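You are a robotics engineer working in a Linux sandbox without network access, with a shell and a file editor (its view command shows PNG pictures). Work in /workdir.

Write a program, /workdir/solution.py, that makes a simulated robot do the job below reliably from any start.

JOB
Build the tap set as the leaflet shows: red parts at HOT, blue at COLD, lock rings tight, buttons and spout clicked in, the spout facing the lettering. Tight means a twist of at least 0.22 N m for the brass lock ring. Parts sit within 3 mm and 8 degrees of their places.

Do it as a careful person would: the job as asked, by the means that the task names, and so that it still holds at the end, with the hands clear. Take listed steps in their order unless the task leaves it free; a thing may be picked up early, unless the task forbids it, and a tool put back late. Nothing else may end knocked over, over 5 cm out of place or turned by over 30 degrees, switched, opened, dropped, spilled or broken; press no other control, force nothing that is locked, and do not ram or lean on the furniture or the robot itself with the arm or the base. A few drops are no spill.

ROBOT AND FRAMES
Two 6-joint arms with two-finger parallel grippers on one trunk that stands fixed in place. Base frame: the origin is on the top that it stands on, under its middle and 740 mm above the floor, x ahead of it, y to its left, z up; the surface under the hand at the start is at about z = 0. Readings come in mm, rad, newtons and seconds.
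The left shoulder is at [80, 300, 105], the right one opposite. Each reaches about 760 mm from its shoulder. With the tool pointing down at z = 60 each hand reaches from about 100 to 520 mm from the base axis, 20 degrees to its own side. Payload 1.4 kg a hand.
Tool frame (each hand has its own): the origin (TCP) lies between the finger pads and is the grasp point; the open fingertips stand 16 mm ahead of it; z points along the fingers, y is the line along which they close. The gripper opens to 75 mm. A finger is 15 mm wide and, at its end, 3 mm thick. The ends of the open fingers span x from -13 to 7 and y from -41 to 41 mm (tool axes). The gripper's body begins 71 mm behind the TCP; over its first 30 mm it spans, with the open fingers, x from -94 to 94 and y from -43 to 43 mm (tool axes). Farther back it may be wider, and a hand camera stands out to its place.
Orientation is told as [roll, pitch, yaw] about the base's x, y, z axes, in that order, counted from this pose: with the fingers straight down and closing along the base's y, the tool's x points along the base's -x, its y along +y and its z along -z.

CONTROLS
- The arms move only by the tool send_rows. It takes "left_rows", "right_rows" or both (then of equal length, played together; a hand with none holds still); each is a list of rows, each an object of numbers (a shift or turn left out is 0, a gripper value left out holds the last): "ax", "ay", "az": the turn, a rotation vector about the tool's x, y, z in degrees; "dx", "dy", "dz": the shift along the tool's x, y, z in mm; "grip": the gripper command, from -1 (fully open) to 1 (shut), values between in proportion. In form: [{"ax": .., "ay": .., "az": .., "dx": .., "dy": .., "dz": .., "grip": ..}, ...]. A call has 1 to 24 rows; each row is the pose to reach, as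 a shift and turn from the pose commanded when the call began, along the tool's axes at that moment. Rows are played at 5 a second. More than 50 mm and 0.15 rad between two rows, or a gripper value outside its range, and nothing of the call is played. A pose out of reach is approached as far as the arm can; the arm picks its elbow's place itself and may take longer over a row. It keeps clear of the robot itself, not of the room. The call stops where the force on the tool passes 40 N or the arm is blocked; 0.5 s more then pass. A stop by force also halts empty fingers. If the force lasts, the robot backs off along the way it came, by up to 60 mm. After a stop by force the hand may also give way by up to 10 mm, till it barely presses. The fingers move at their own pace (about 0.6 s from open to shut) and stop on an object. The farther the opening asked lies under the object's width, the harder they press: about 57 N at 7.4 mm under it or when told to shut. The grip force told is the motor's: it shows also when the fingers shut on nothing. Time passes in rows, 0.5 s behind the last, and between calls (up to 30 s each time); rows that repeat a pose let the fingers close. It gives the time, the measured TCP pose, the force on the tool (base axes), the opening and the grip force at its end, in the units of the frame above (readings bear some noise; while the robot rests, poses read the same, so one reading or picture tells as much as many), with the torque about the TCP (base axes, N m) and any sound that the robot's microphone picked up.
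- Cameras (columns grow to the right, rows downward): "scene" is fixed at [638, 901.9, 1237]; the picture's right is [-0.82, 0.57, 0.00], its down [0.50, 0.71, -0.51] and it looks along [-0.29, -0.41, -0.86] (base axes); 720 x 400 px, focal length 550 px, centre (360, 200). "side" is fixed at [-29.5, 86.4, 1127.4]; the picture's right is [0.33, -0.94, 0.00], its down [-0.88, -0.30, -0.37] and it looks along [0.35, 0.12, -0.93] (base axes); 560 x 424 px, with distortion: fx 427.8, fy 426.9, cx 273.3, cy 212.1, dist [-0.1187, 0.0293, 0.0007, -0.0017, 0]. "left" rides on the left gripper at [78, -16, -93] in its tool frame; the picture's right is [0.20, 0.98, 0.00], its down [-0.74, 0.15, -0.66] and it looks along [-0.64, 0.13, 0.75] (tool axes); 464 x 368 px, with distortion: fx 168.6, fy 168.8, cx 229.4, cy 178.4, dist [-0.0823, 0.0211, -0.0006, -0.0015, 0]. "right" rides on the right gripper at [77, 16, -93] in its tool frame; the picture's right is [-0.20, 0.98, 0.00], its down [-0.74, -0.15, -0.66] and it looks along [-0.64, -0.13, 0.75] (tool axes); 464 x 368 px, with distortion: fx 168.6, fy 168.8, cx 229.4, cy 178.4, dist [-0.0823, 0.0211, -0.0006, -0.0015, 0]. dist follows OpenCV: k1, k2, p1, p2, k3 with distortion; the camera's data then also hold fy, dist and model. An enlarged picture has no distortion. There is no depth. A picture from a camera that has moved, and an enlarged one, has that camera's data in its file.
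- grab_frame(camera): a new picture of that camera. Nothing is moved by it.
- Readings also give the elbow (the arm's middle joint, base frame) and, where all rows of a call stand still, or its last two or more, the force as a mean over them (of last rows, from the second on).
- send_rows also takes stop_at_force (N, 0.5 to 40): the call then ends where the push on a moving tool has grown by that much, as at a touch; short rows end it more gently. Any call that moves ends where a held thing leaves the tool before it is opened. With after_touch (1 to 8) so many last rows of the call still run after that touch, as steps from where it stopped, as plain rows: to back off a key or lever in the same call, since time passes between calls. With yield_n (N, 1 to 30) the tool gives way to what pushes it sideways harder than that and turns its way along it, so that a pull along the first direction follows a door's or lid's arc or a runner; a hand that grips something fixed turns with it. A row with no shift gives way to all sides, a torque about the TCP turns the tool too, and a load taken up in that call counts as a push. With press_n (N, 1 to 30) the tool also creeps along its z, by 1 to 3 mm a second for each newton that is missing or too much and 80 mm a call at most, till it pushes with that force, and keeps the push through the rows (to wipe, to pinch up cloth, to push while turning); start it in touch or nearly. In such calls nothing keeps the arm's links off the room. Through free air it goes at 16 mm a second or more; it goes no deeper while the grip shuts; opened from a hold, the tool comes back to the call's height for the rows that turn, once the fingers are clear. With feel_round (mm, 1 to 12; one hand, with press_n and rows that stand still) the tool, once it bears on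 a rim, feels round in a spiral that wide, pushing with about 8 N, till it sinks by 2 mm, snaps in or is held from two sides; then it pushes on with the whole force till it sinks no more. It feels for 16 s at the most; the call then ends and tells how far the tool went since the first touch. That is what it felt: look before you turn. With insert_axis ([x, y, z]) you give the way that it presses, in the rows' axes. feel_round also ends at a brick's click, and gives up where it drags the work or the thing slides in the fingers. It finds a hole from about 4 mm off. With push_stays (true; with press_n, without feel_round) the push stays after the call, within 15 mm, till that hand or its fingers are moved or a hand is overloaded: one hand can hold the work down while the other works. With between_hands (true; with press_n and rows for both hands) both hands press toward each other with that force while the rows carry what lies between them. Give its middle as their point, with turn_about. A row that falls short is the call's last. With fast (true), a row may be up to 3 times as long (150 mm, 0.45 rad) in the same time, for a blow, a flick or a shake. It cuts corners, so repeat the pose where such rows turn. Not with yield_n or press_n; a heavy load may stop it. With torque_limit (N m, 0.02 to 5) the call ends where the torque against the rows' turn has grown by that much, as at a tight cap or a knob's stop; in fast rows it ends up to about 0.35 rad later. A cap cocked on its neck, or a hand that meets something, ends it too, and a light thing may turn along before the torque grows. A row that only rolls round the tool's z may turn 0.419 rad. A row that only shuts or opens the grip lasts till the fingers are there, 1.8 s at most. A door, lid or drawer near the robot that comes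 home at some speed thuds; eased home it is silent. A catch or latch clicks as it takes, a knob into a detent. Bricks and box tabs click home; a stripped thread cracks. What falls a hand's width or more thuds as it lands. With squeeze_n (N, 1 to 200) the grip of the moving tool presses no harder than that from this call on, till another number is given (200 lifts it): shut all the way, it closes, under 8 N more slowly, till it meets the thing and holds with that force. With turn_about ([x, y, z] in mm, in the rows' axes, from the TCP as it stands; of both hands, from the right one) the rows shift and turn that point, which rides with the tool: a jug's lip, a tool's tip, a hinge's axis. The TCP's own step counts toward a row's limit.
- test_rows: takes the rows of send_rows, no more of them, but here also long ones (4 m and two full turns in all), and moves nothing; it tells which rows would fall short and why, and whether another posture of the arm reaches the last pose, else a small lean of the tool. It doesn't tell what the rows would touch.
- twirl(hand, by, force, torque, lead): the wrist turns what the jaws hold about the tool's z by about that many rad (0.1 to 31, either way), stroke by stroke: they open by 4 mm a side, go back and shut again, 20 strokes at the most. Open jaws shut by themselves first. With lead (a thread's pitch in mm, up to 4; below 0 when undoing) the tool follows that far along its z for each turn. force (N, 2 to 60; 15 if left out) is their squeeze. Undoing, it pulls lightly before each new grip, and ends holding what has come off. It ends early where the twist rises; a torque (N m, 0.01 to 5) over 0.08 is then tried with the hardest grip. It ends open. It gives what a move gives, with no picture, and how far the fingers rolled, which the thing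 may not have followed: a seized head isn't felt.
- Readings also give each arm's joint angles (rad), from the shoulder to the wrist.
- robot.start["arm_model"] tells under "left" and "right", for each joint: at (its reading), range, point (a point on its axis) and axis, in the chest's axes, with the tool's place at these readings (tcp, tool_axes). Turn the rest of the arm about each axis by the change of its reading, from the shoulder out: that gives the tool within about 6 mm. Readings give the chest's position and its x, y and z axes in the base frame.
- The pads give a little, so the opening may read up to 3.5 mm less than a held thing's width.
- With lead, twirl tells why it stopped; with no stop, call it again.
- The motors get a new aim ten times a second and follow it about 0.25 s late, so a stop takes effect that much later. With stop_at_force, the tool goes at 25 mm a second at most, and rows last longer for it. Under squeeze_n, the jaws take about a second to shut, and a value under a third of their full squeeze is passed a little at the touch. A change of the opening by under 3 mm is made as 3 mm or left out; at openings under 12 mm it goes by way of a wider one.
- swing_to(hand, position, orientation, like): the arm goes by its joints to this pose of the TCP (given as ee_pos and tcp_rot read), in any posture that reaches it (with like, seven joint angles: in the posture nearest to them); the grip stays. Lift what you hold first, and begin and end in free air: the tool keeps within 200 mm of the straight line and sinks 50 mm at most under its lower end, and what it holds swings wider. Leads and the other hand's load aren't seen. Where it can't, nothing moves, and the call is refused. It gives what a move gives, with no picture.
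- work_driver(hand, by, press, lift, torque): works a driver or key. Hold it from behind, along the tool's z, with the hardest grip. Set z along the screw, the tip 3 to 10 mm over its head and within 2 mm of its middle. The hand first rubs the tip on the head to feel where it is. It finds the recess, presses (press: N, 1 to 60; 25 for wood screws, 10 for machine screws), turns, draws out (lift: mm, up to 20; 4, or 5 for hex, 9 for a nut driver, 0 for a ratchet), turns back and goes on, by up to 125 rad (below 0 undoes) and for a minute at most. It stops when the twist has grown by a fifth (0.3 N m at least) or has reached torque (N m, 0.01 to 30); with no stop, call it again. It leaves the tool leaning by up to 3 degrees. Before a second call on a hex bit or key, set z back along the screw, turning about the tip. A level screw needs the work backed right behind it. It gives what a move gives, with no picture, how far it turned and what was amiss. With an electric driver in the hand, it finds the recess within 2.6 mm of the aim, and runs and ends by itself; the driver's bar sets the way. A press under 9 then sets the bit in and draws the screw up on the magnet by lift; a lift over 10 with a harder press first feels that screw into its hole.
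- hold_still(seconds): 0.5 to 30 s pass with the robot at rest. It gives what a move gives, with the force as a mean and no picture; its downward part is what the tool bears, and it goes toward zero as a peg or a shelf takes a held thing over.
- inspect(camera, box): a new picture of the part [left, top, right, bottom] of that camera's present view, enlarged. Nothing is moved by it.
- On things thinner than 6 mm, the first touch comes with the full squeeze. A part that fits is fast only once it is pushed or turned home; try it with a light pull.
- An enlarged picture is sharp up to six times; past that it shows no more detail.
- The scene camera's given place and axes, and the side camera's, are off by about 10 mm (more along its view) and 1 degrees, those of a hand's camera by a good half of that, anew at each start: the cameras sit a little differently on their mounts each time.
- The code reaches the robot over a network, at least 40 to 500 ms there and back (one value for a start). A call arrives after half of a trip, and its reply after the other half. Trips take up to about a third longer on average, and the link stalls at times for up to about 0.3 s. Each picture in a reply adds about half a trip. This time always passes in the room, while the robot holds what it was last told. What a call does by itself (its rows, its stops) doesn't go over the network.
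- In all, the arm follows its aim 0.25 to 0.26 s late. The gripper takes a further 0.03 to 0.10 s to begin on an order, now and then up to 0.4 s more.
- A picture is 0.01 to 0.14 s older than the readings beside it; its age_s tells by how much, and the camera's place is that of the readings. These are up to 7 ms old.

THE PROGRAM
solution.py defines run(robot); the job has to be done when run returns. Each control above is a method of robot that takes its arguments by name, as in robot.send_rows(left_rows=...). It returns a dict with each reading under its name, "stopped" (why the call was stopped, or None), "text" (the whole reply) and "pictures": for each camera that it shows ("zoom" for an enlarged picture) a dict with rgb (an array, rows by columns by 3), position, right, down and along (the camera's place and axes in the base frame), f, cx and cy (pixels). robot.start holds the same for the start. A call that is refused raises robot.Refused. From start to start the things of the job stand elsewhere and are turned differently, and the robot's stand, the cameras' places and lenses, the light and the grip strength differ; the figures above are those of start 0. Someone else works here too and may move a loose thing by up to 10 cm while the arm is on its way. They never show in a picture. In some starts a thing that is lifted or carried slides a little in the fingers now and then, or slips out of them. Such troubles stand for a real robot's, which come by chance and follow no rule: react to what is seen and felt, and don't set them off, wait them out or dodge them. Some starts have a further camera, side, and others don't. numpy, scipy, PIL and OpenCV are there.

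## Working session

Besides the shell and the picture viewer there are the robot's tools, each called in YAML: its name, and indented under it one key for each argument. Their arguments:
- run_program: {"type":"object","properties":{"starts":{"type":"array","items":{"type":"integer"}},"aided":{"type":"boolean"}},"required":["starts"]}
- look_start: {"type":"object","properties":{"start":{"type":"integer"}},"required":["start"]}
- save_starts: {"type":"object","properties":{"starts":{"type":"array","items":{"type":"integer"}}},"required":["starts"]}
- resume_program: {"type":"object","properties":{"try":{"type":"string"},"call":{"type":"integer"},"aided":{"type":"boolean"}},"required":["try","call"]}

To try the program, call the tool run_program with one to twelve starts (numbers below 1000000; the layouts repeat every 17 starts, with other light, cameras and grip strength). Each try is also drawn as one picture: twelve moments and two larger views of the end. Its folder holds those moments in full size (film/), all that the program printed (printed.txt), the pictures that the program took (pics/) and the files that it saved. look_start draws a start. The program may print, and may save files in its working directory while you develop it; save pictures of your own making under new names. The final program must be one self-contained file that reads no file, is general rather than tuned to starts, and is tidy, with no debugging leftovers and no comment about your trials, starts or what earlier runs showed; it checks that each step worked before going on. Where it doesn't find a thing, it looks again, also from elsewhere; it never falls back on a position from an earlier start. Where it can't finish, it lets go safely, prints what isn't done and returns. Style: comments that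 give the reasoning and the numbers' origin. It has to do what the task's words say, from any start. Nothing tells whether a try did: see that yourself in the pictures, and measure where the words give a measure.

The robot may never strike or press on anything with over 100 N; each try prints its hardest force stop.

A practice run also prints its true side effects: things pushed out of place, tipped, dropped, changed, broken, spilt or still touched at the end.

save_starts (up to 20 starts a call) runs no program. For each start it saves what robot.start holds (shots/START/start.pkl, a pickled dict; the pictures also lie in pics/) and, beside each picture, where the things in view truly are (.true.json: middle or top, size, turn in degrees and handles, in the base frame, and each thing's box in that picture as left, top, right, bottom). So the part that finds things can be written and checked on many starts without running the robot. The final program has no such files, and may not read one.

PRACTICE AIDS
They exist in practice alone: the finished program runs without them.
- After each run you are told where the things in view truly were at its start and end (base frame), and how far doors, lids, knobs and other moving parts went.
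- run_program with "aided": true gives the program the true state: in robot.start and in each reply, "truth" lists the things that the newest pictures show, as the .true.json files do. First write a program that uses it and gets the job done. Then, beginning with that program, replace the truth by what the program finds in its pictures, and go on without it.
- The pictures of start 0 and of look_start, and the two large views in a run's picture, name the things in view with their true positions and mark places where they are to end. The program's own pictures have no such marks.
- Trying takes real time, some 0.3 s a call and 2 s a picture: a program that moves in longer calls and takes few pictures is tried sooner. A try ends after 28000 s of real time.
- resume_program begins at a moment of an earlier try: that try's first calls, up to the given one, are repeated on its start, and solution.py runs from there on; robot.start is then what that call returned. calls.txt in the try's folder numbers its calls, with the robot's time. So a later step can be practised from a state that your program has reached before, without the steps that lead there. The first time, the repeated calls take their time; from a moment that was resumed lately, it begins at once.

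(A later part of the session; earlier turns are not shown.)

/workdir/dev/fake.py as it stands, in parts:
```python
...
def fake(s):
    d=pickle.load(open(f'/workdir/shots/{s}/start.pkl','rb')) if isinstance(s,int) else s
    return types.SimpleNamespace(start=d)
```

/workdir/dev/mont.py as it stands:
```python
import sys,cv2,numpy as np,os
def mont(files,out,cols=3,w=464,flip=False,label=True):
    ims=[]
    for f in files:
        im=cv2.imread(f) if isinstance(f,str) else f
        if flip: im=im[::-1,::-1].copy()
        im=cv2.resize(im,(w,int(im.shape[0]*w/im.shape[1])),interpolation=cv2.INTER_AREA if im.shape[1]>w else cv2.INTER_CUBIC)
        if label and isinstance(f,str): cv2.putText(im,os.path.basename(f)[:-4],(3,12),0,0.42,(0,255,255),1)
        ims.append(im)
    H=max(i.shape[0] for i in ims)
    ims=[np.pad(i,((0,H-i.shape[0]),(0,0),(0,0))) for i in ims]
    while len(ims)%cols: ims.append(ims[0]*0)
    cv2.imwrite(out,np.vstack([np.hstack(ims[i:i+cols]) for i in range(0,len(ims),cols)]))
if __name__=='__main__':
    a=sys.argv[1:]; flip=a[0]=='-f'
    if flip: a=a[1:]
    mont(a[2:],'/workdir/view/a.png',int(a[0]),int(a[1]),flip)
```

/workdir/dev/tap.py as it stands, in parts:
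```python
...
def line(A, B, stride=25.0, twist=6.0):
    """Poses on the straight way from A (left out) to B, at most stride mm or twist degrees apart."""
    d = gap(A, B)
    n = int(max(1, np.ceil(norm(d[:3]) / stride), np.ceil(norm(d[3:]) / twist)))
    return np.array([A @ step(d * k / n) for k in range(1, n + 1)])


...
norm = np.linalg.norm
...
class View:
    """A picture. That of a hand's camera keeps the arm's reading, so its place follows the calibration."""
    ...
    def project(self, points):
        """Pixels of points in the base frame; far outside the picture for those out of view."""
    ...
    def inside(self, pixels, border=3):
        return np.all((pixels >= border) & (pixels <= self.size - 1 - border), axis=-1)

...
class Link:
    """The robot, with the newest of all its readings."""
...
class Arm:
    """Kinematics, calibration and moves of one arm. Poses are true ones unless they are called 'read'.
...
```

run_program:
  starts: [0,1,2,3,4,5,6,7,8]

```text
start 0: the program ran to its end; ended at 57 s after 72 calls; force stops 0; side effects: none; picture: runs/009_start0/film.png
truly, at the start (base frame, mm): red valve middle [408.0, 296.0, 38.0], turned -75.0 degrees; silver bell cover middle [196.0, 299.0, 19.0], turned 8.0 degrees; gold cross handle middle [221.0, -167.0, 11.0], turned -112.0 degrees; blue valve middle [121.0, 463.0, 38.0], turned 43.0 degrees; silver bell cover middle [314.0, -90.0, 19.0], turned 147.0 degrees; gold cross handle middle [223.0, -69.0, 11.0], turned -10.0 degrees; gold spout collar middle [613.0, 480.0, 7.0], turned 3.0 degrees; brass lock ring middle [361.0, 613.0, 8.0], turned 37.0 degrees; red button middle [118.0, 378.0, 6.0], turned 78.0 degrees; brass lock ring middle [233.0, 543.0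, 8.0], turned -80.0 degrees; blue button middle [121.0, 122.0, 6.0], turned -175.0 degrees; silver spout middle [406.0, 413.0, 14.0], turned 96.0 degrees; valve block middle [294.0, 455.0, 13.0], turned -90.0 degrees; tap set leaflet middle [560.0, 102.0, 133.0], turned -88.0 degrees
truly, at the end (base frame, mm): red valve middle [408.0, 296.0, 38.0], turned -75.0 degrees; silver bell cover middle [196.0, 299.0, 19.0], turned 8.0 degrees; gold cross handle middle [221.0, -167.0, 11.0], turned -112.0 degrees; blue valve middle [121.0, 463.0, 38.0], turned 43.0 degrees; silver bell cover middle [314.0, -90.0, 19.0], turned 147.0 degrees; gold cross handle middle [223.0, -69.0, 11.0], turned -10.0 degrees; gold spout collar middle [613.0, 480.0, 7.0], turned 3.0 degrees; brass lock ring middle [361.0, 613.0, 8.0], turned 37.0 degrees; red button middle [118.0, 378.0, 6.0], turned 78.0 degrees; brass lock ring middle [233.0, 543.0, 8.0], turned -80.0 degrees; blue button middle [121.0, 122.0, 6.0], turned -175.0 degrees; silver spout middle [406.0, 413.0, 14.0], turned 96.0 degrees; valve block middle [294.0, 455.0, 13.0], turned -90.0 degrees

start 1: the program ran to its end; ended at 56 s after 72 calls; force stops 0; side effects: none; picture: runs/009_start1/film.png
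truly, at the start (base frame, mm): red valve middle [265.0, -119.0, 38.0], turned 97.0 degrees; silver bell cover middle [320.0, -497.0, 19.0], turned -30.0 degrees; gold cross handle middle [148.0, -547.0, 11.0], turned -168.0 degrees; blue valve middle [149.0, -157.0, 38.0], turned 38.0 degrees; silver bell cover middle [231.0, -293.0, 19.0], turned -81.0 degrees; gold cross handle middle [492.0, -636.0, 11.0], turned 34.0 degrees; gold spout collar middle [514.0, 209.0, 7.0], turned 43.0 degrees; brass lock ring middle [249.0, 191.0, 8.0], turned -28.0 degrees; red button middle [267.0, -191.0, 6.0], turned 16.0 degrees; brass lock ring middle [377.0, 182.0, 8.0], turned 83.0 degrees; blue button middle [194.0, -221.0, 6.0], turned 89.0 degrees; silver spout middle [497.0, 65.0, 14.0], turned 90.0 degrees; tap set leaflet middle [618.0, -321.0, 133.0], turned -93.0 degrees; valve block middle [344.0, 55.0, 13.0], turned -90.0 degrees
truly, at the end (base frame, mm): red valve middle [265.0, -119.0, 38.0], turned 97.0 degrees; silver bell cover middle [320.0, -497.0, 19.0], turned -30.0 degrees; gold cross handle middle [148.0, -547.0, 11.0], turned -168.0 degrees; blue valve middle [149.0, -157.0, 38.0], turned 38.0 degrees; silver bell cover middle [231.0, -293.0, 19.0], turned -81.0 degrees; gold cross handle middle [492.0, -636.0, 11.0], turned 34.0 degrees; gold spout collar middle [514.0, 209.0, 7.0], turned 43.0 degrees; brass lock ring middle [249.0, 191.0, 8.0], turned -28.0 degrees; red button middle [267.0, -191.0, 6.0], turned 16.0 degrees; brass lock ring middle [377.0, 182.0, 8.0], turned 83.0 degrees; blue button middle [194.0, -221.0, 6.0], turned 89.0 degrees; silver spout middle [497.0, 65.0, 14.0], turned 90.0 degrees

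start 2: the program ran to its end; ended at 52 s after 72 calls; force stops 0; side effects: none; picture: runs/009_start2/film.png
truly, at the start (base frame, mm): red valve middle [414.0, -231.0, 38.0], turned 102.0 degrees; silver bell cover middle [412.0, -366.0, 19.0], turned 167.0 degrees; gold cross handle middle [357.0, -628.0, 11.0], turned -65.0 degrees; blue valve middle [547.0, -23.0, 38.0], turned 53.0 degrees; silver bell cover middle [209.0, -473.0, 19.0], turned -22.0 degrees; gold cross handle middle [325.0, -510.0, 11.0], turned 129.0 degrees; gold spout collar middle [439.0, 106.0, 7.0], turned 33.0 degrees; brass lock ring middle [158.0, 73.0, 8.0], turned 178.0 degrees; red button middle [121.0, -145.0, 6.0], turned -156.0 degrees; brass lock ring middle [329.0, 184.0, 8.0], turned -18.0 degrees; blue button middle [182.0, -374.0, 6.0], turned 32.0 degrees; silver spout middle [348.0, -60.0, 25.0], turned -60.0 degrees; valve block middle [252.0, -11.0, 13.0], turned -86.0 degrees; tap set leaflet middle [591.0, -320.0, 133.0], turned -91.0 degrees
truly, at the end (base frame, mm): red valve middle [414.0, -231.0, 38.0], turned 102.0 degrees; silver bell cover middle [412.0, -366.0, 19.0], turned 167.0 degrees; gold cross handle middle [357.0, -628.0, 11.0], turned -65.0 degrees; blue valve middle [547.0, -23.0, 38.0], turned 53.0 degrees; silver bell cover middle [209.0, -473.0, 19.0], turned -22.0 degrees; gold cross handle middle [325.0, -510.0, 11.0], turned 129.0 degrees; gold spout collar middle [439.0, 106.0, 7.0], turned 33.0 degrees; brass lock ring middle [158.0, 73.0, 8.0], turned 178.0 degrees; red button middle [121.0, -145.0, 6.0], turned -156.0 degrees; brass lock ring middle [329.0, 184.0, 8.0], turned -18.0 degrees; blue button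 middle [182.0, -374.0, 6.0], turned 32.0 degrees; silver spout middle [348.0, -60.0, 25.0], turned -60.0 degrees

start 3: the program ran to its end; ended at 45 s after 72 calls; force stops 0; side effects: none; picture: runs/009_start3/film.png
truly, at the start (base frame, mm): red valve middle [406.0, 212.0, 38.0], turned 127.0 degrees; silver bell cover middle [292.0, 0.0, 19.0], turned -34.0 degrees; gold cross handle middle [409.0, -98.0, 11.0], turned -110.0 degrees; blue valve middle [148.0, 221.0, 38.0], turned 67.0 degrees; silver bell cover middle [422.0, 98.0, 19.0], turned 153.0 degrees; gold cross handle middle [232.0, -191.0, 11.0], turned -39.0 degrees; gold spout collar middle [118.0, 492.0, 7.0], turned 169.0 degrees; brass lock ring middle [230.0, 620.0, 8.0], turned -41.0 degrees; red button middle [209.0, 435.0, 6.0], turned 31.0 degrees; brass lock ring middle [361.0, 636.0, 8.0], turned -96.0 degrees; blue button middle [183.0, 266.0, 6.0], turned 34.0 degrees; silver spout middle [362.0, 413.0, 44.0], turned 69.0 degrees; tap set leaflet middle [627.0, 214.0, 133.0], turned -102.0 degrees; valve block middle [344.0, 508.0, 13.0], turned -89.0 degrees
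truly, at the end (base frame, mm): red valve middle [406.0, 212.0, 38.0], turned 127.0 degrees; silver bell cover middle [292.0, 0.0, 19.0], turned -34.0 degrees; gold cross handle middle [409.0, -98.0, 11.0], turned -110.0 degrees; blue valve middle [148.0, 221.0, 38.0], turned 67.0 degrees; silver bell cover middle [422.0, 98.0, 19.0], turned 153.0 degrees; gold cross handle middle [232.0, -191.0, 11.0], turned -39.0 degrees; gold spout collar middle [118.0, 492.0, 7.0], turned 169.0 degrees; brass lock ring middle [230.0, 620.0, 8.0], turned -41.0 degrees; red button middle [209.0, 435.0, 6.0], turned 31.0 degrees; brass lock ring middle [361.0, 636.0, 8.0], turned -96.0 degrees; blue button middle [183.0, 266.0, 6.0], turned 34.0 degrees; silver spout middle [362.0, 413.0, 44.0], turned 69.0 degrees; valve block middle [344.0, 508.0, 13.0], turned -89.0 degrees
(115, 180, 180, 12, 0) the right arm stopped: stopped in row 5 (right hand): the arm was blocked; the commanded pose is now the measured one []
(95, 230, 230, 30, 0) the right arm stopped: stopped in row 2 (right hand): the arm was blocked; the commanded pose is now the measured one []

start 4: the program ran to its end; ended at 60 s after 72 calls; force stops 0; side effects: none; picture: runs/009_start4/film.png
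truly, at the start (base frame, mm): red valve middle [378.0, 172.0, 38.0], turned -134.0 degrees; silver bell cover middle [155.0, -507.0, 19.0], turned 120.0 degrees; gold cross handle middle [506.0, -594.0, 11.0], turned 55.0 degrees; blue valve middle [252.0, -388.0, 38.0], turned 50.0 degrees; silver bell cover middle [315.0, -556.0, 19.0], turned 134.0 degrees; gold cross handle middle [311.0, -679.0, 11.0], turned -101.0 degrees; gold spout collar middle [177.0, 60.0, 7.0], turned -168.0 degrees; brass lock ring middle [189.0, 136.0, 8.0], turned -95.0 degrees; red button middle [145.0, -206.0, 6.0], turned -70.0 degrees; brass lock ring middle [354.0, 55.0, 8.0], turned -17.0 degrees; blue button middle [253.0, -213.0, 6.0], turned -129.0 degrees; silver spout middle [476.0, 8.0, 14.0], turned 50.0 degrees; tap set leaflet middle [629.0, -317.0, 133.0], turned -89.0 degrees; valve block middle [353.0, -33.0, 13.0], turned -86.0 degrees
truly, at the end (base frame, mm): red valve middle [378.0, 172.0, 38.0], turned -134.0 degrees; silver bell cover middle [155.0, -507.0, 19.0], turned 120.0 degrees; gold cross handle middle [506.0, -594.0, 11.0], turned 55.0 degrees; blue valve middle [252.0, -388.0, 38.0], turned 50.0 degrees; silver bell cover middle [315.0, -556.0, 19.0], turned 134.0 degrees; gold cross handle middle [311.0, -679.0, 11.0], turned -101.0 degrees; gold spout collar middle [177.0, 60.0, 7.0], turned -168.0 degrees; brass lock ring middle [189.0, 136.0, 8.0], turned -95.0 degrees; red button middle [145.0, -206.0, 6.0], turned -70.0 degrees; brass lock ring middle [354.0, 55.0, 8.0], turned -17.0 degrees; blue button middle [253.0, -213.0, 6.0], turned -129.0 degrees; silver spout middle [476.0, 8.0, 14.0], turned 50.0 degrees

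start 5: the program ran to its end; ended at 54 s after 72 calls; force stops 0; side effects: none; picture: runs/009_start5/film.png
truly, at the start (base frame, mm): red valve middle [218.0, -254.0, 38.0], turned 57.0 degrees; silver bell cover middle [461.0, -582.0, 19.0], turned -175.0 degrees; gold cross handle middle [427.0, -686.0, 11.0], turned 18.0 degrees; blue valve middle [272.0, -299.0, 38.0], turned 105.0 degrees; silver bell cover middle [295.0, -681.0, 19.0], turned 1.0 degrees; gold cross handle middle [119.0, -426.0, 11.0], turned 139.0 degrees; gold spout collar middle [491.0, 47.0, 7.0], turned 152.0 degrees; brass lock ring middle [121.0, 89.0, 8.0], turned 89.0 degrees; red button middle [209.0, -193.0, 6.0], turned -142.0 degrees; brass lock ring middle [292.0, 103.0, 8.0], turned -18.0 degrees; blue button middle [266.0, -226.0, 6.0], turned -48.0 degrees; silver spout middle [361.0, -78.0, 72.0], turned -10.0 degrees; tap set leaflet middle [609.0, -268.0, 133.0], turned -69.0 degrees; valve block middle [304.0, -27.0, 13.0], turned -100.0 degrees
truly, at the end (base frame, mm): red valve middle [218.0, -254.0, 38.0], turned 57.0 degrees; silver bell cover middle [461.0, -582.0, 19.0], turned -175.0 degrees; gold cross handle middle [427.0, -686.0, 11.0], turned 18.0 degrees; blue valve middle [272.0, -299.0, 38.0], turned 105.0 degrees; silver bell cover middle [295.0, -681.0, 19.0], turned 1.0 degrees; gold cross handle middle [119.0, -426.0, 11.0], turned 139.0 degrees; gold spout collar middle [491.0, 47.0, 7.0], turned 152.0 degrees; brass lock ring middle [121.0, 89.0, 8.0], turned 89.0 degrees; red button middle [209.0, -193.0, 6.0], turned -142.0 degrees; brass lock ring middle [292.0, 103.0, 8.0], turned -18.0 degrees; blue button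 middle [266.0, -226.0, 6.0], turned -48.0 degrees; silver spout middle [361.0, -78.0, 72.0], turned -10.0 degrees

start 6: the program ran to its end; ended at 48 s after 72 calls; force stops 0; side effects: none; picture: runs/009_start6/film.png
truly, at the start (base frame, mm): red valve middle [109.0, -68.0, 38.0], turned -40.0 degrees; silver bell cover middle [412.0, -630.0, 19.0], turned 42.0 degrees; gold cross handle middle [342.0, -512.0, 11.0], turned -37.0 degrees; blue valve middle [178.0, -29.0, 38.0], turned 107.0 degrees; silver bell cover middle [490.0, -541.0, 19.0], turned 80.0 degrees; gold cross handle middle [128.0, -589.0, 11.0], turned -85.0 degrees; gold spout collar middle [507.0, 77.0, 7.0], turned -29.0 degrees; brass lock ring middle [157.0, 136.0, 8.0], turned -8.0 degrees; red button middle [206.0, -140.0, 6.0], turned 107.0 degrees; brass lock ring middle [263.0, 219.0, 8.0], turned -64.0 degrees; blue button middle [214.0, -263.0, 6.0], turned -107.0 degrees; silver spout middle [422.0, 5.0, 14.0], turned -15.0 degrees; tap set leaflet middle [637.0, -239.0, 133.0], turned -100.0 degrees; valve block middle [344.0, 55.0, 13.0], turned -90.0 degrees
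truly, at the end (base frame, mm): red valve middle [109.0, -68.0, 38.0], turned -40.0 degrees; silver bell cover middle [412.0, -630.0, 19.0], turned 42.0 degrees; gold cross handle middle [342.0, -512.0, 11.0], turned -37.0 degrees; blue valve middle [178.0, -29.0, 38.0], turned 107.0 degrees; silver bell cover middle [490.0, -541.0, 19.0], turned 80.0 degrees; gold cross handle middle [128.0, -589.0, 11.0], turned -85.0 degrees; gold spout collar middle [507.0, 77.0, 7.0], turned -29.0 degrees; brass lock ring middle [157.0, 136.0, 8.0], turned -8.0 degrees; brass lock ring middle [263.0, 219.0, 8.0], turned -64.0 degrees; blue button middle [214.0, -263.0, 6.0], turned -107.0 degrees; silver spout middle [422.0, 5.0, 14.0], turned -15.0 degrees

start 7: the program ran to its end; ended at 63 s after 72 calls; force stops 0; side effects: none; picture: runs/009_start7/film.png
truly, at the start (base frame, mm): red valve middle [66.0, 52.0, 38.0], turned -21.0 degrees; silver bell cover middle [126.0, -414.0, 19.0], turned 122.0 degrees; gold cross handle middle [334.0, -548.0, 11.0], turned 21.0 degrees; blue valve middle [406.0, -97.0, 38.0], turned -8.0 degrees; silver bell cover middle [307.0, -425.0, 19.0], turned 89.0 degrees; gold cross handle middle [173.0, -558.0, 11.0], turned -122.0 degrees; gold spout collar middle [458.0, 190.0, 7.0], turned -56.0 degrees; brass lock ring middle [136.0, 197.0, 8.0], turned 158.0 degrees; red button middle [234.0, -130.0, 6.0], turned 33.0 degrees; brass lock ring middle [264.0, 146.0, 8.0], turned 131.0 degrees; blue button middle [172.0, -178.0, 6.0], turned 95.0 degrees; silver spout middle [435.0, 53.0, 31.0], turned 35.0 degrees; tap set leaflet middle [578.0, -172.0, 133.0], turned -88.0 degrees; valve block middle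 [344.0, 55.0, 13.0], turned -91.0 degrees
truly, at the end (base frame, mm): red valve middle [66.0, 52.0, 38.0], turned -21.0 degrees; silver bell cover middle [126.0, -414.0, 19.0], turned 122.0 degrees; gold cross handle middle [334.0, -548.0, 11.0], turned 21.0 degrees; blue valve middle [406.0, -97.0, 38.0], turned -8.0 degrees; silver bell cover middle [307.0, -425.0, 19.0], turned 89.0 degrees; gold cross handle middle [173.0, -558.0, 11.0], turned -122.0 degrees; gold spout collar middle [458.0, 190.0, 7.0], turned -56.0 degrees; brass lock ring middle [136.0, 197.0, 8.0], turned 158.0 degrees; red button middle [234.0, -130.0, 6.0], turned 33.0 degrees; brass lock ring middle [264.0, 146.0, 8.0], turned 131.0 degrees; blue button middle [172.0, -178.0, 6.0], turned 95.0 degrees; silver spout middle [435.0, 53.0, 31.0], turned 35.0 degrees

start 8: the program ran to its end; ended at 63 s after 72 calls; force stops 0; side effects: none; picture: runs/009_start8/film.png
truly, at the start (base frame, mm): red valve middle [480.0, 92.0, 38.0], turned 8.0 degrees; silver bell cover middle [220.0, -351.0, 19.0], turned 75.0 degrees; gold cross handle middle [225.0, -554.0, 11.0], turned 165.0 degrees; blue valve middle [425.0, -91.0, 38.0], turned 101.0 degrees; silver bell cover middle [440.0, -278.0, 19.0], turned -43.0 degrees; gold cross handle middle [405.0, -434.0, 11.0], turned -162.0 degrees; gold spout collar middle [225.0, 198.0, 7.0], turned 60.0 degrees; brass lock ring middle [380.0, 267.0, 8.0], turned -126.0 degrees; brass lock ring middle [477.0, 243.0, 8.0], turned -65.0 degrees; silver spout middle [602.0, 89.0, 14.0], turned -125.0 degrees; tap set leaflet middle [630.0, -243.0, 133.0], turned -101.0 degrees; valve block middle [344.0, 55.0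, 13.0], turned -90.0 degrees
truly, at the end (base frame, mm): red valve middle [480.0, 92.0, 38.0], turned 8.0 degrees; silver bell cover middle [220.0, -351.0, 19.0], turned 75.0 degrees; gold cross handle middle [225.0, -554.0, 11.0], turned 165.0 degrees; blue valve middle [425.0, -91.0, 38.0], turned 101.0 degrees; silver bell cover middle [440.0, -278.0, 19.0], turned -43.0 degrees; gold cross handle middle [405.0, -434.0, 11.0], turned -162.0 degrees; gold spout collar middle [225.0, 198.0, 7.0], turned 60.0 degrees; brass lock ring middle [380.0, 267.0, 8.0], turned -126.0 degrees; red button middle [145.0, -141.0, 6.0], turned 15.0 degrees; brass lock ring middle [477.0, 243.0, 8.0], turned -65.0 degrees; blue button middle [220.0, -126.0, 6.0], turned -65.0 degrees; silver spout middle [602.0, 89.0, 14.0], turned -125.0 degrees
```

```bash
cd /workdir; ls runs; python3 dev/mont.py -f 4 420 runs/009_start0/pics/*[0-9]_left.png runs/009_start0/pics/*[0-9]_right.png
```

```text
002_start2
003_start2
004_start2
005_start12
006_start12
007_start12
008_start12
009_start0
009_start1
009_start2
009_start3
009_start4
009_start5
009_start6
009_start7
009_start8
```

View /workdir/view/a.png

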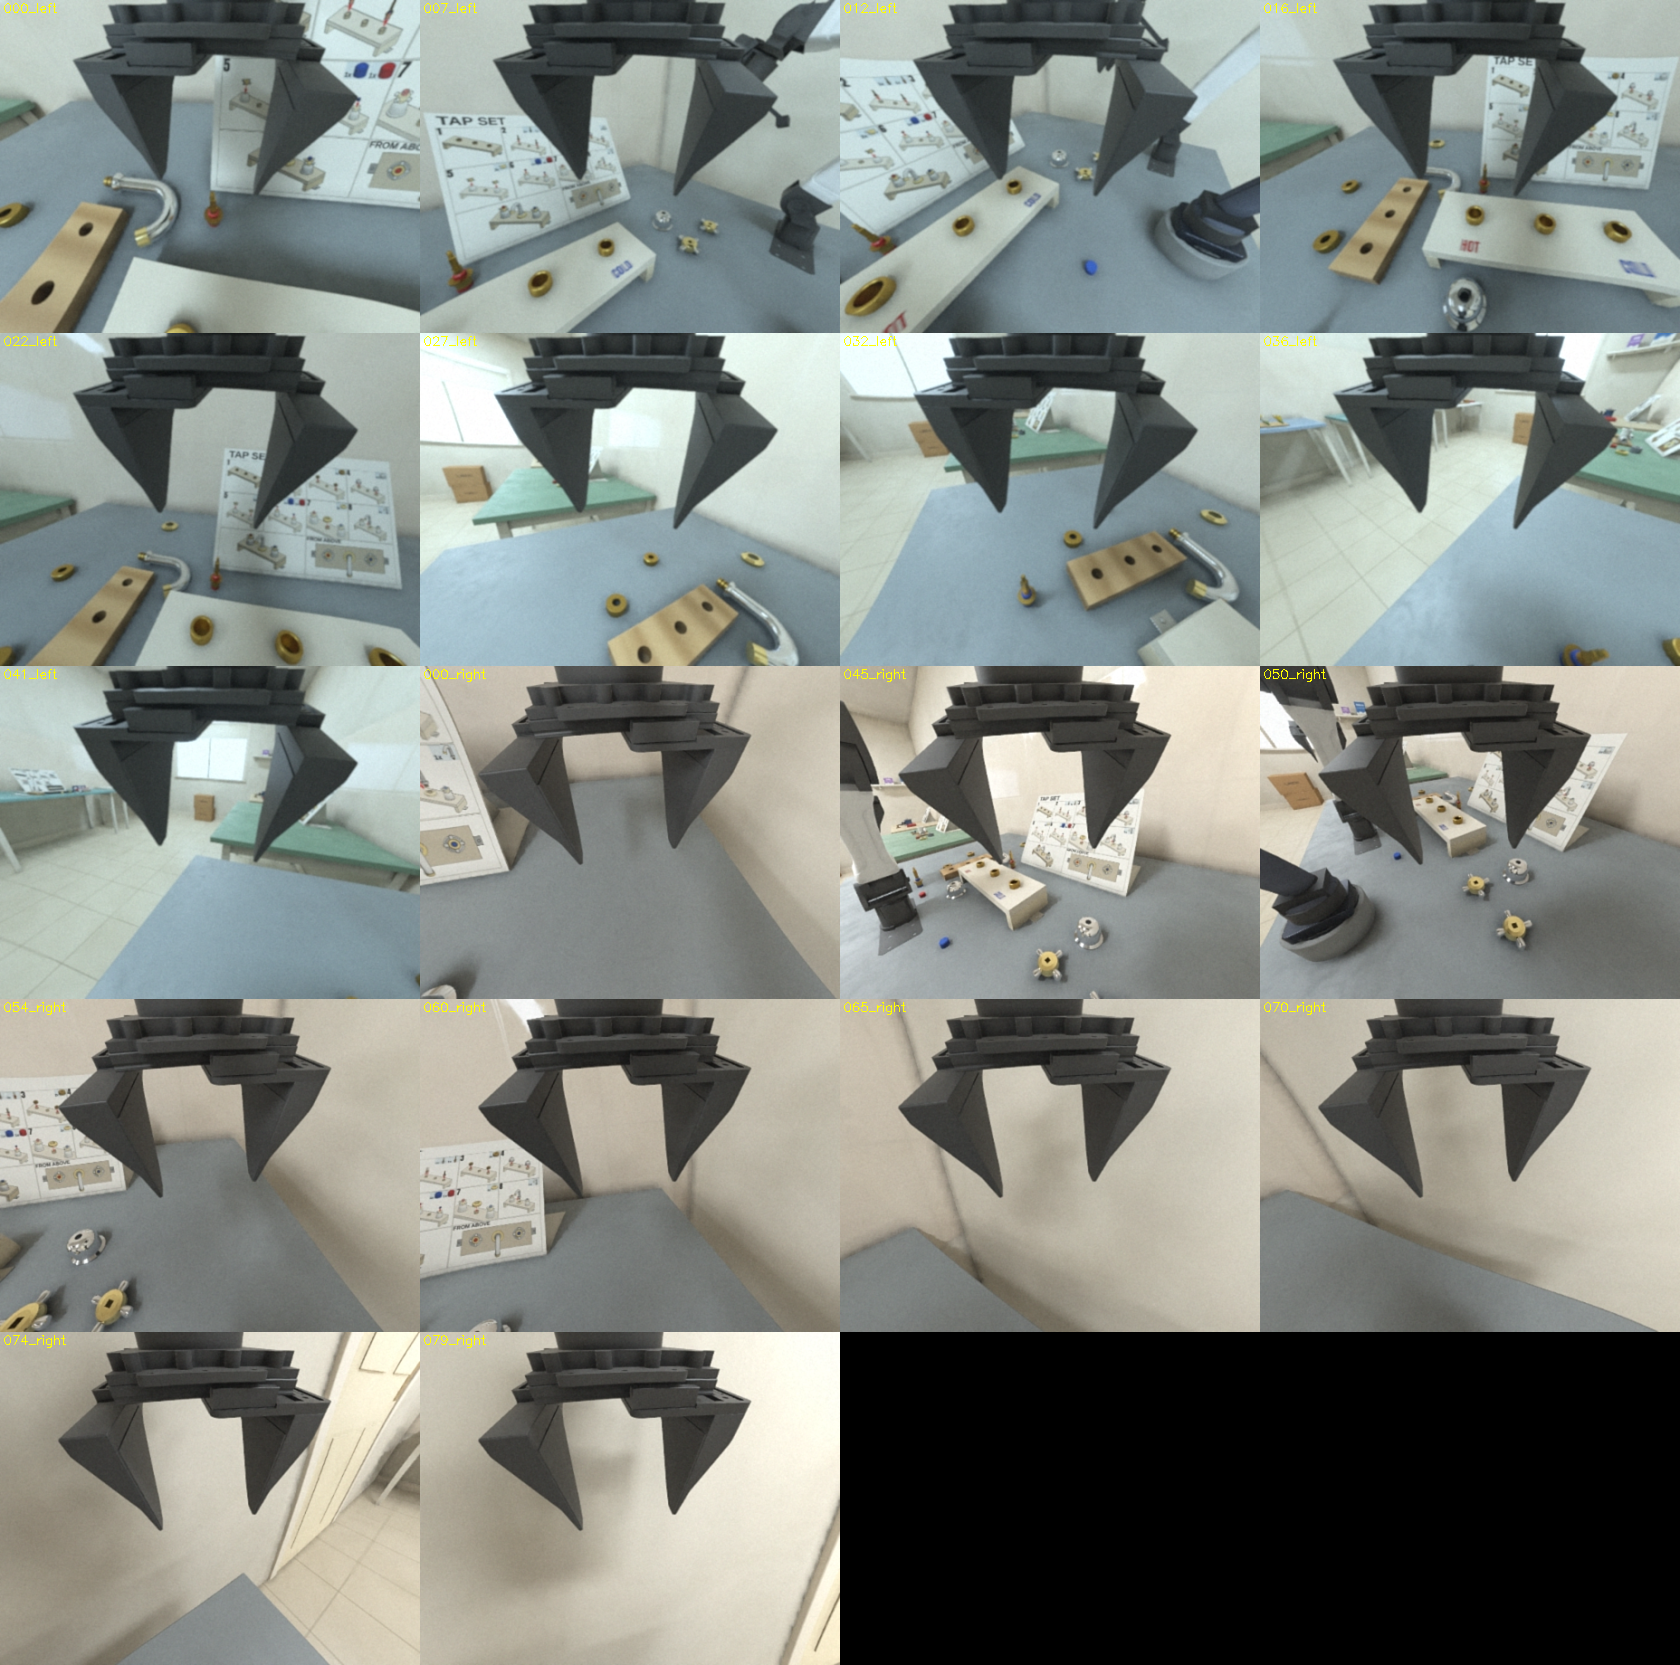

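```bash
cd /workdir; python3 dev/mont.py 4 400 runs/009_start3/film/1[01]*.png $(ls runs/009_start3/pics/*[0-9]_right.png | tail -4 | head -2); python3 - <<'E'
import sys,pickle; sys.path.insert(0,'/workdir/dev')
from tap import *; from fake import fake
rows=[]
for s in (0,3,2,5):
    st,D=pickle.load(open(f'/workdir/runs/009_start{s}/survey.pkl','rb')); L=Link(fake(st)); A={h:Arm(L,h) for h in ('left','right')}
    X,Y=np.meshgrid(np.arange(950,-200,-4.),np.arange(1000,-1000,-4.),indexing='ij'); P=np.dstack([X,Y,0*X])
    out=np.zeros(X.shape+(3,),np.uint8); best=np.zeros(X.shape)
    for h,o,pics in D:
        for p in pics[1:3]:
            v=View(p,A[h]); uv=v.project(P); w=v.inside(uv)*(uv[...,1]<300)/norm(P-v.eye,axis=2)
            im=cv2.remap(v.rgb,*np.moveaxis(uv.astype(np.float32),2,0),cv2.INTER_LINEAR); m=w>best; out[m]=im[m]; best[m]=w[m]
    for x in range(0,900,200): cv2.line(out,(0,int((950-x)/4)),(8,int((950-x)/4)),(255,255,0))
    for y in range(-800,900,200): cv2.line(out,(int((1000-y)/4),0),(int((1000-y)/4),8),(255,255,0))
    rows.append(out[...,::-1])
a=cv2.imread('/workdir/view/a.png'); m=np.vstack([np.hstack(rows[:2]),np.hstack(rows[2:])]); m=cv2.resize(m,(1600,int(m.shape[0]*1.6)))
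cv2.imwrite('/workdir/view/a.png',np.vstack([a,m]))
E
```

```text
(no output)
```

View /workdir/view/a.png

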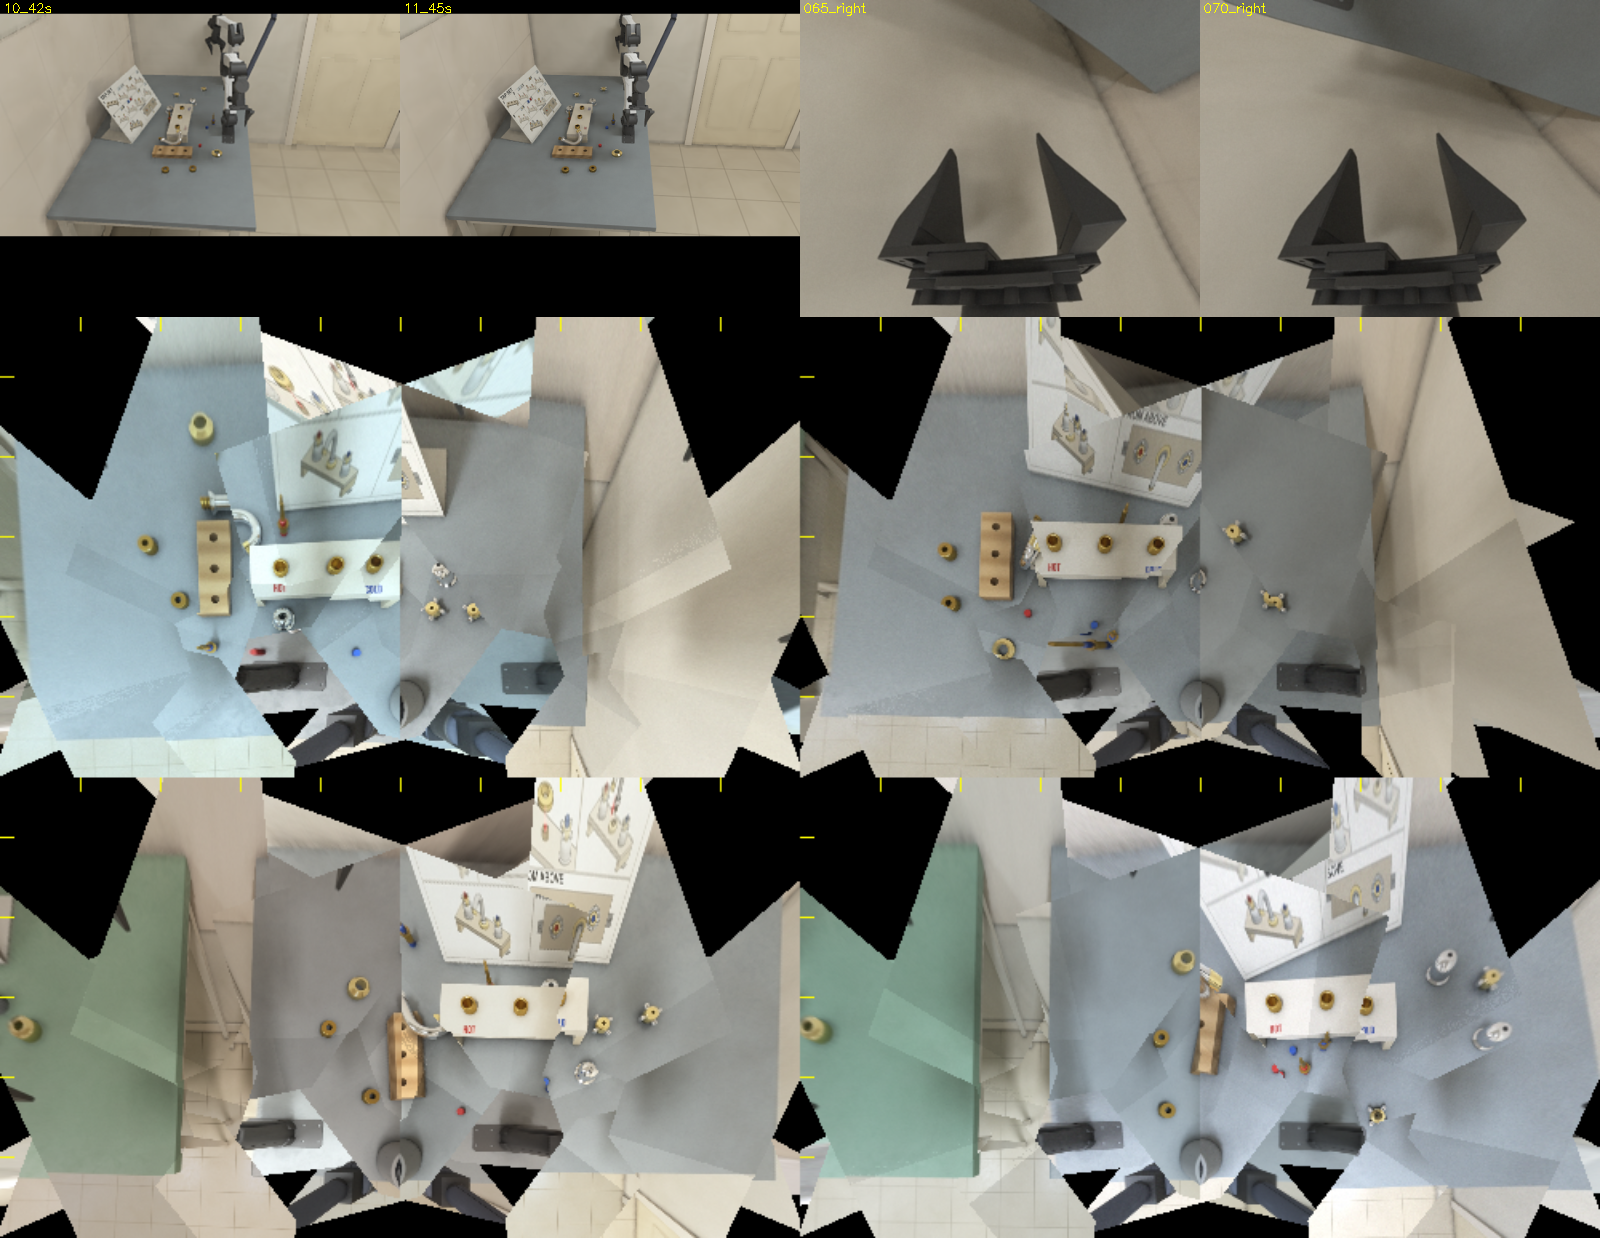

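```bash
cd /workdir; python3 - <<'E'
import sys,pickle; sys.path.insert(0,'/workdir/dev')
from tap import *; from fake import fake
from mont import mont
np.set_printoptions(suppress=True,precision=2,linewidth=170)
D=pickle.load(open('runs/007_start12/fing.pkl','rb')); L=Link(fake(12)); A={h:Arm(L,h) for h in ('left','right')}
ims=[]
for h in ('left','right'):
    for g in (-1,0,1):
        e=D[h,g]; v=View(e['pics'][1],A[h]); v.pose=A[h].mount; w=e['s'][h+'_opening']/2; print(h,g,w*2)
        im=cv2.resize(np.clip(v.rgb[...,::-1]*1.8,0,255).astype(np.uint8),None,fx=2,fy=2)
        for s in (1,-1):
            P=np.array([[7,s*w,-30],[7,s*w,16],[7,s*(w+3),16],[7,s*w,16],[-8,s*w,16]]); cv2.polylines(im,[(v.project(P)*2).astype(np.int32)],False,(0,0,255))
        ims.append(im[100:])
mont(ims,'view/a.png',3,640)
E
```

```text
left -1 74.6
left 0 38.1
left 1 0.0
right -1 75.0
right 0 38.1
right 1 0.0
```

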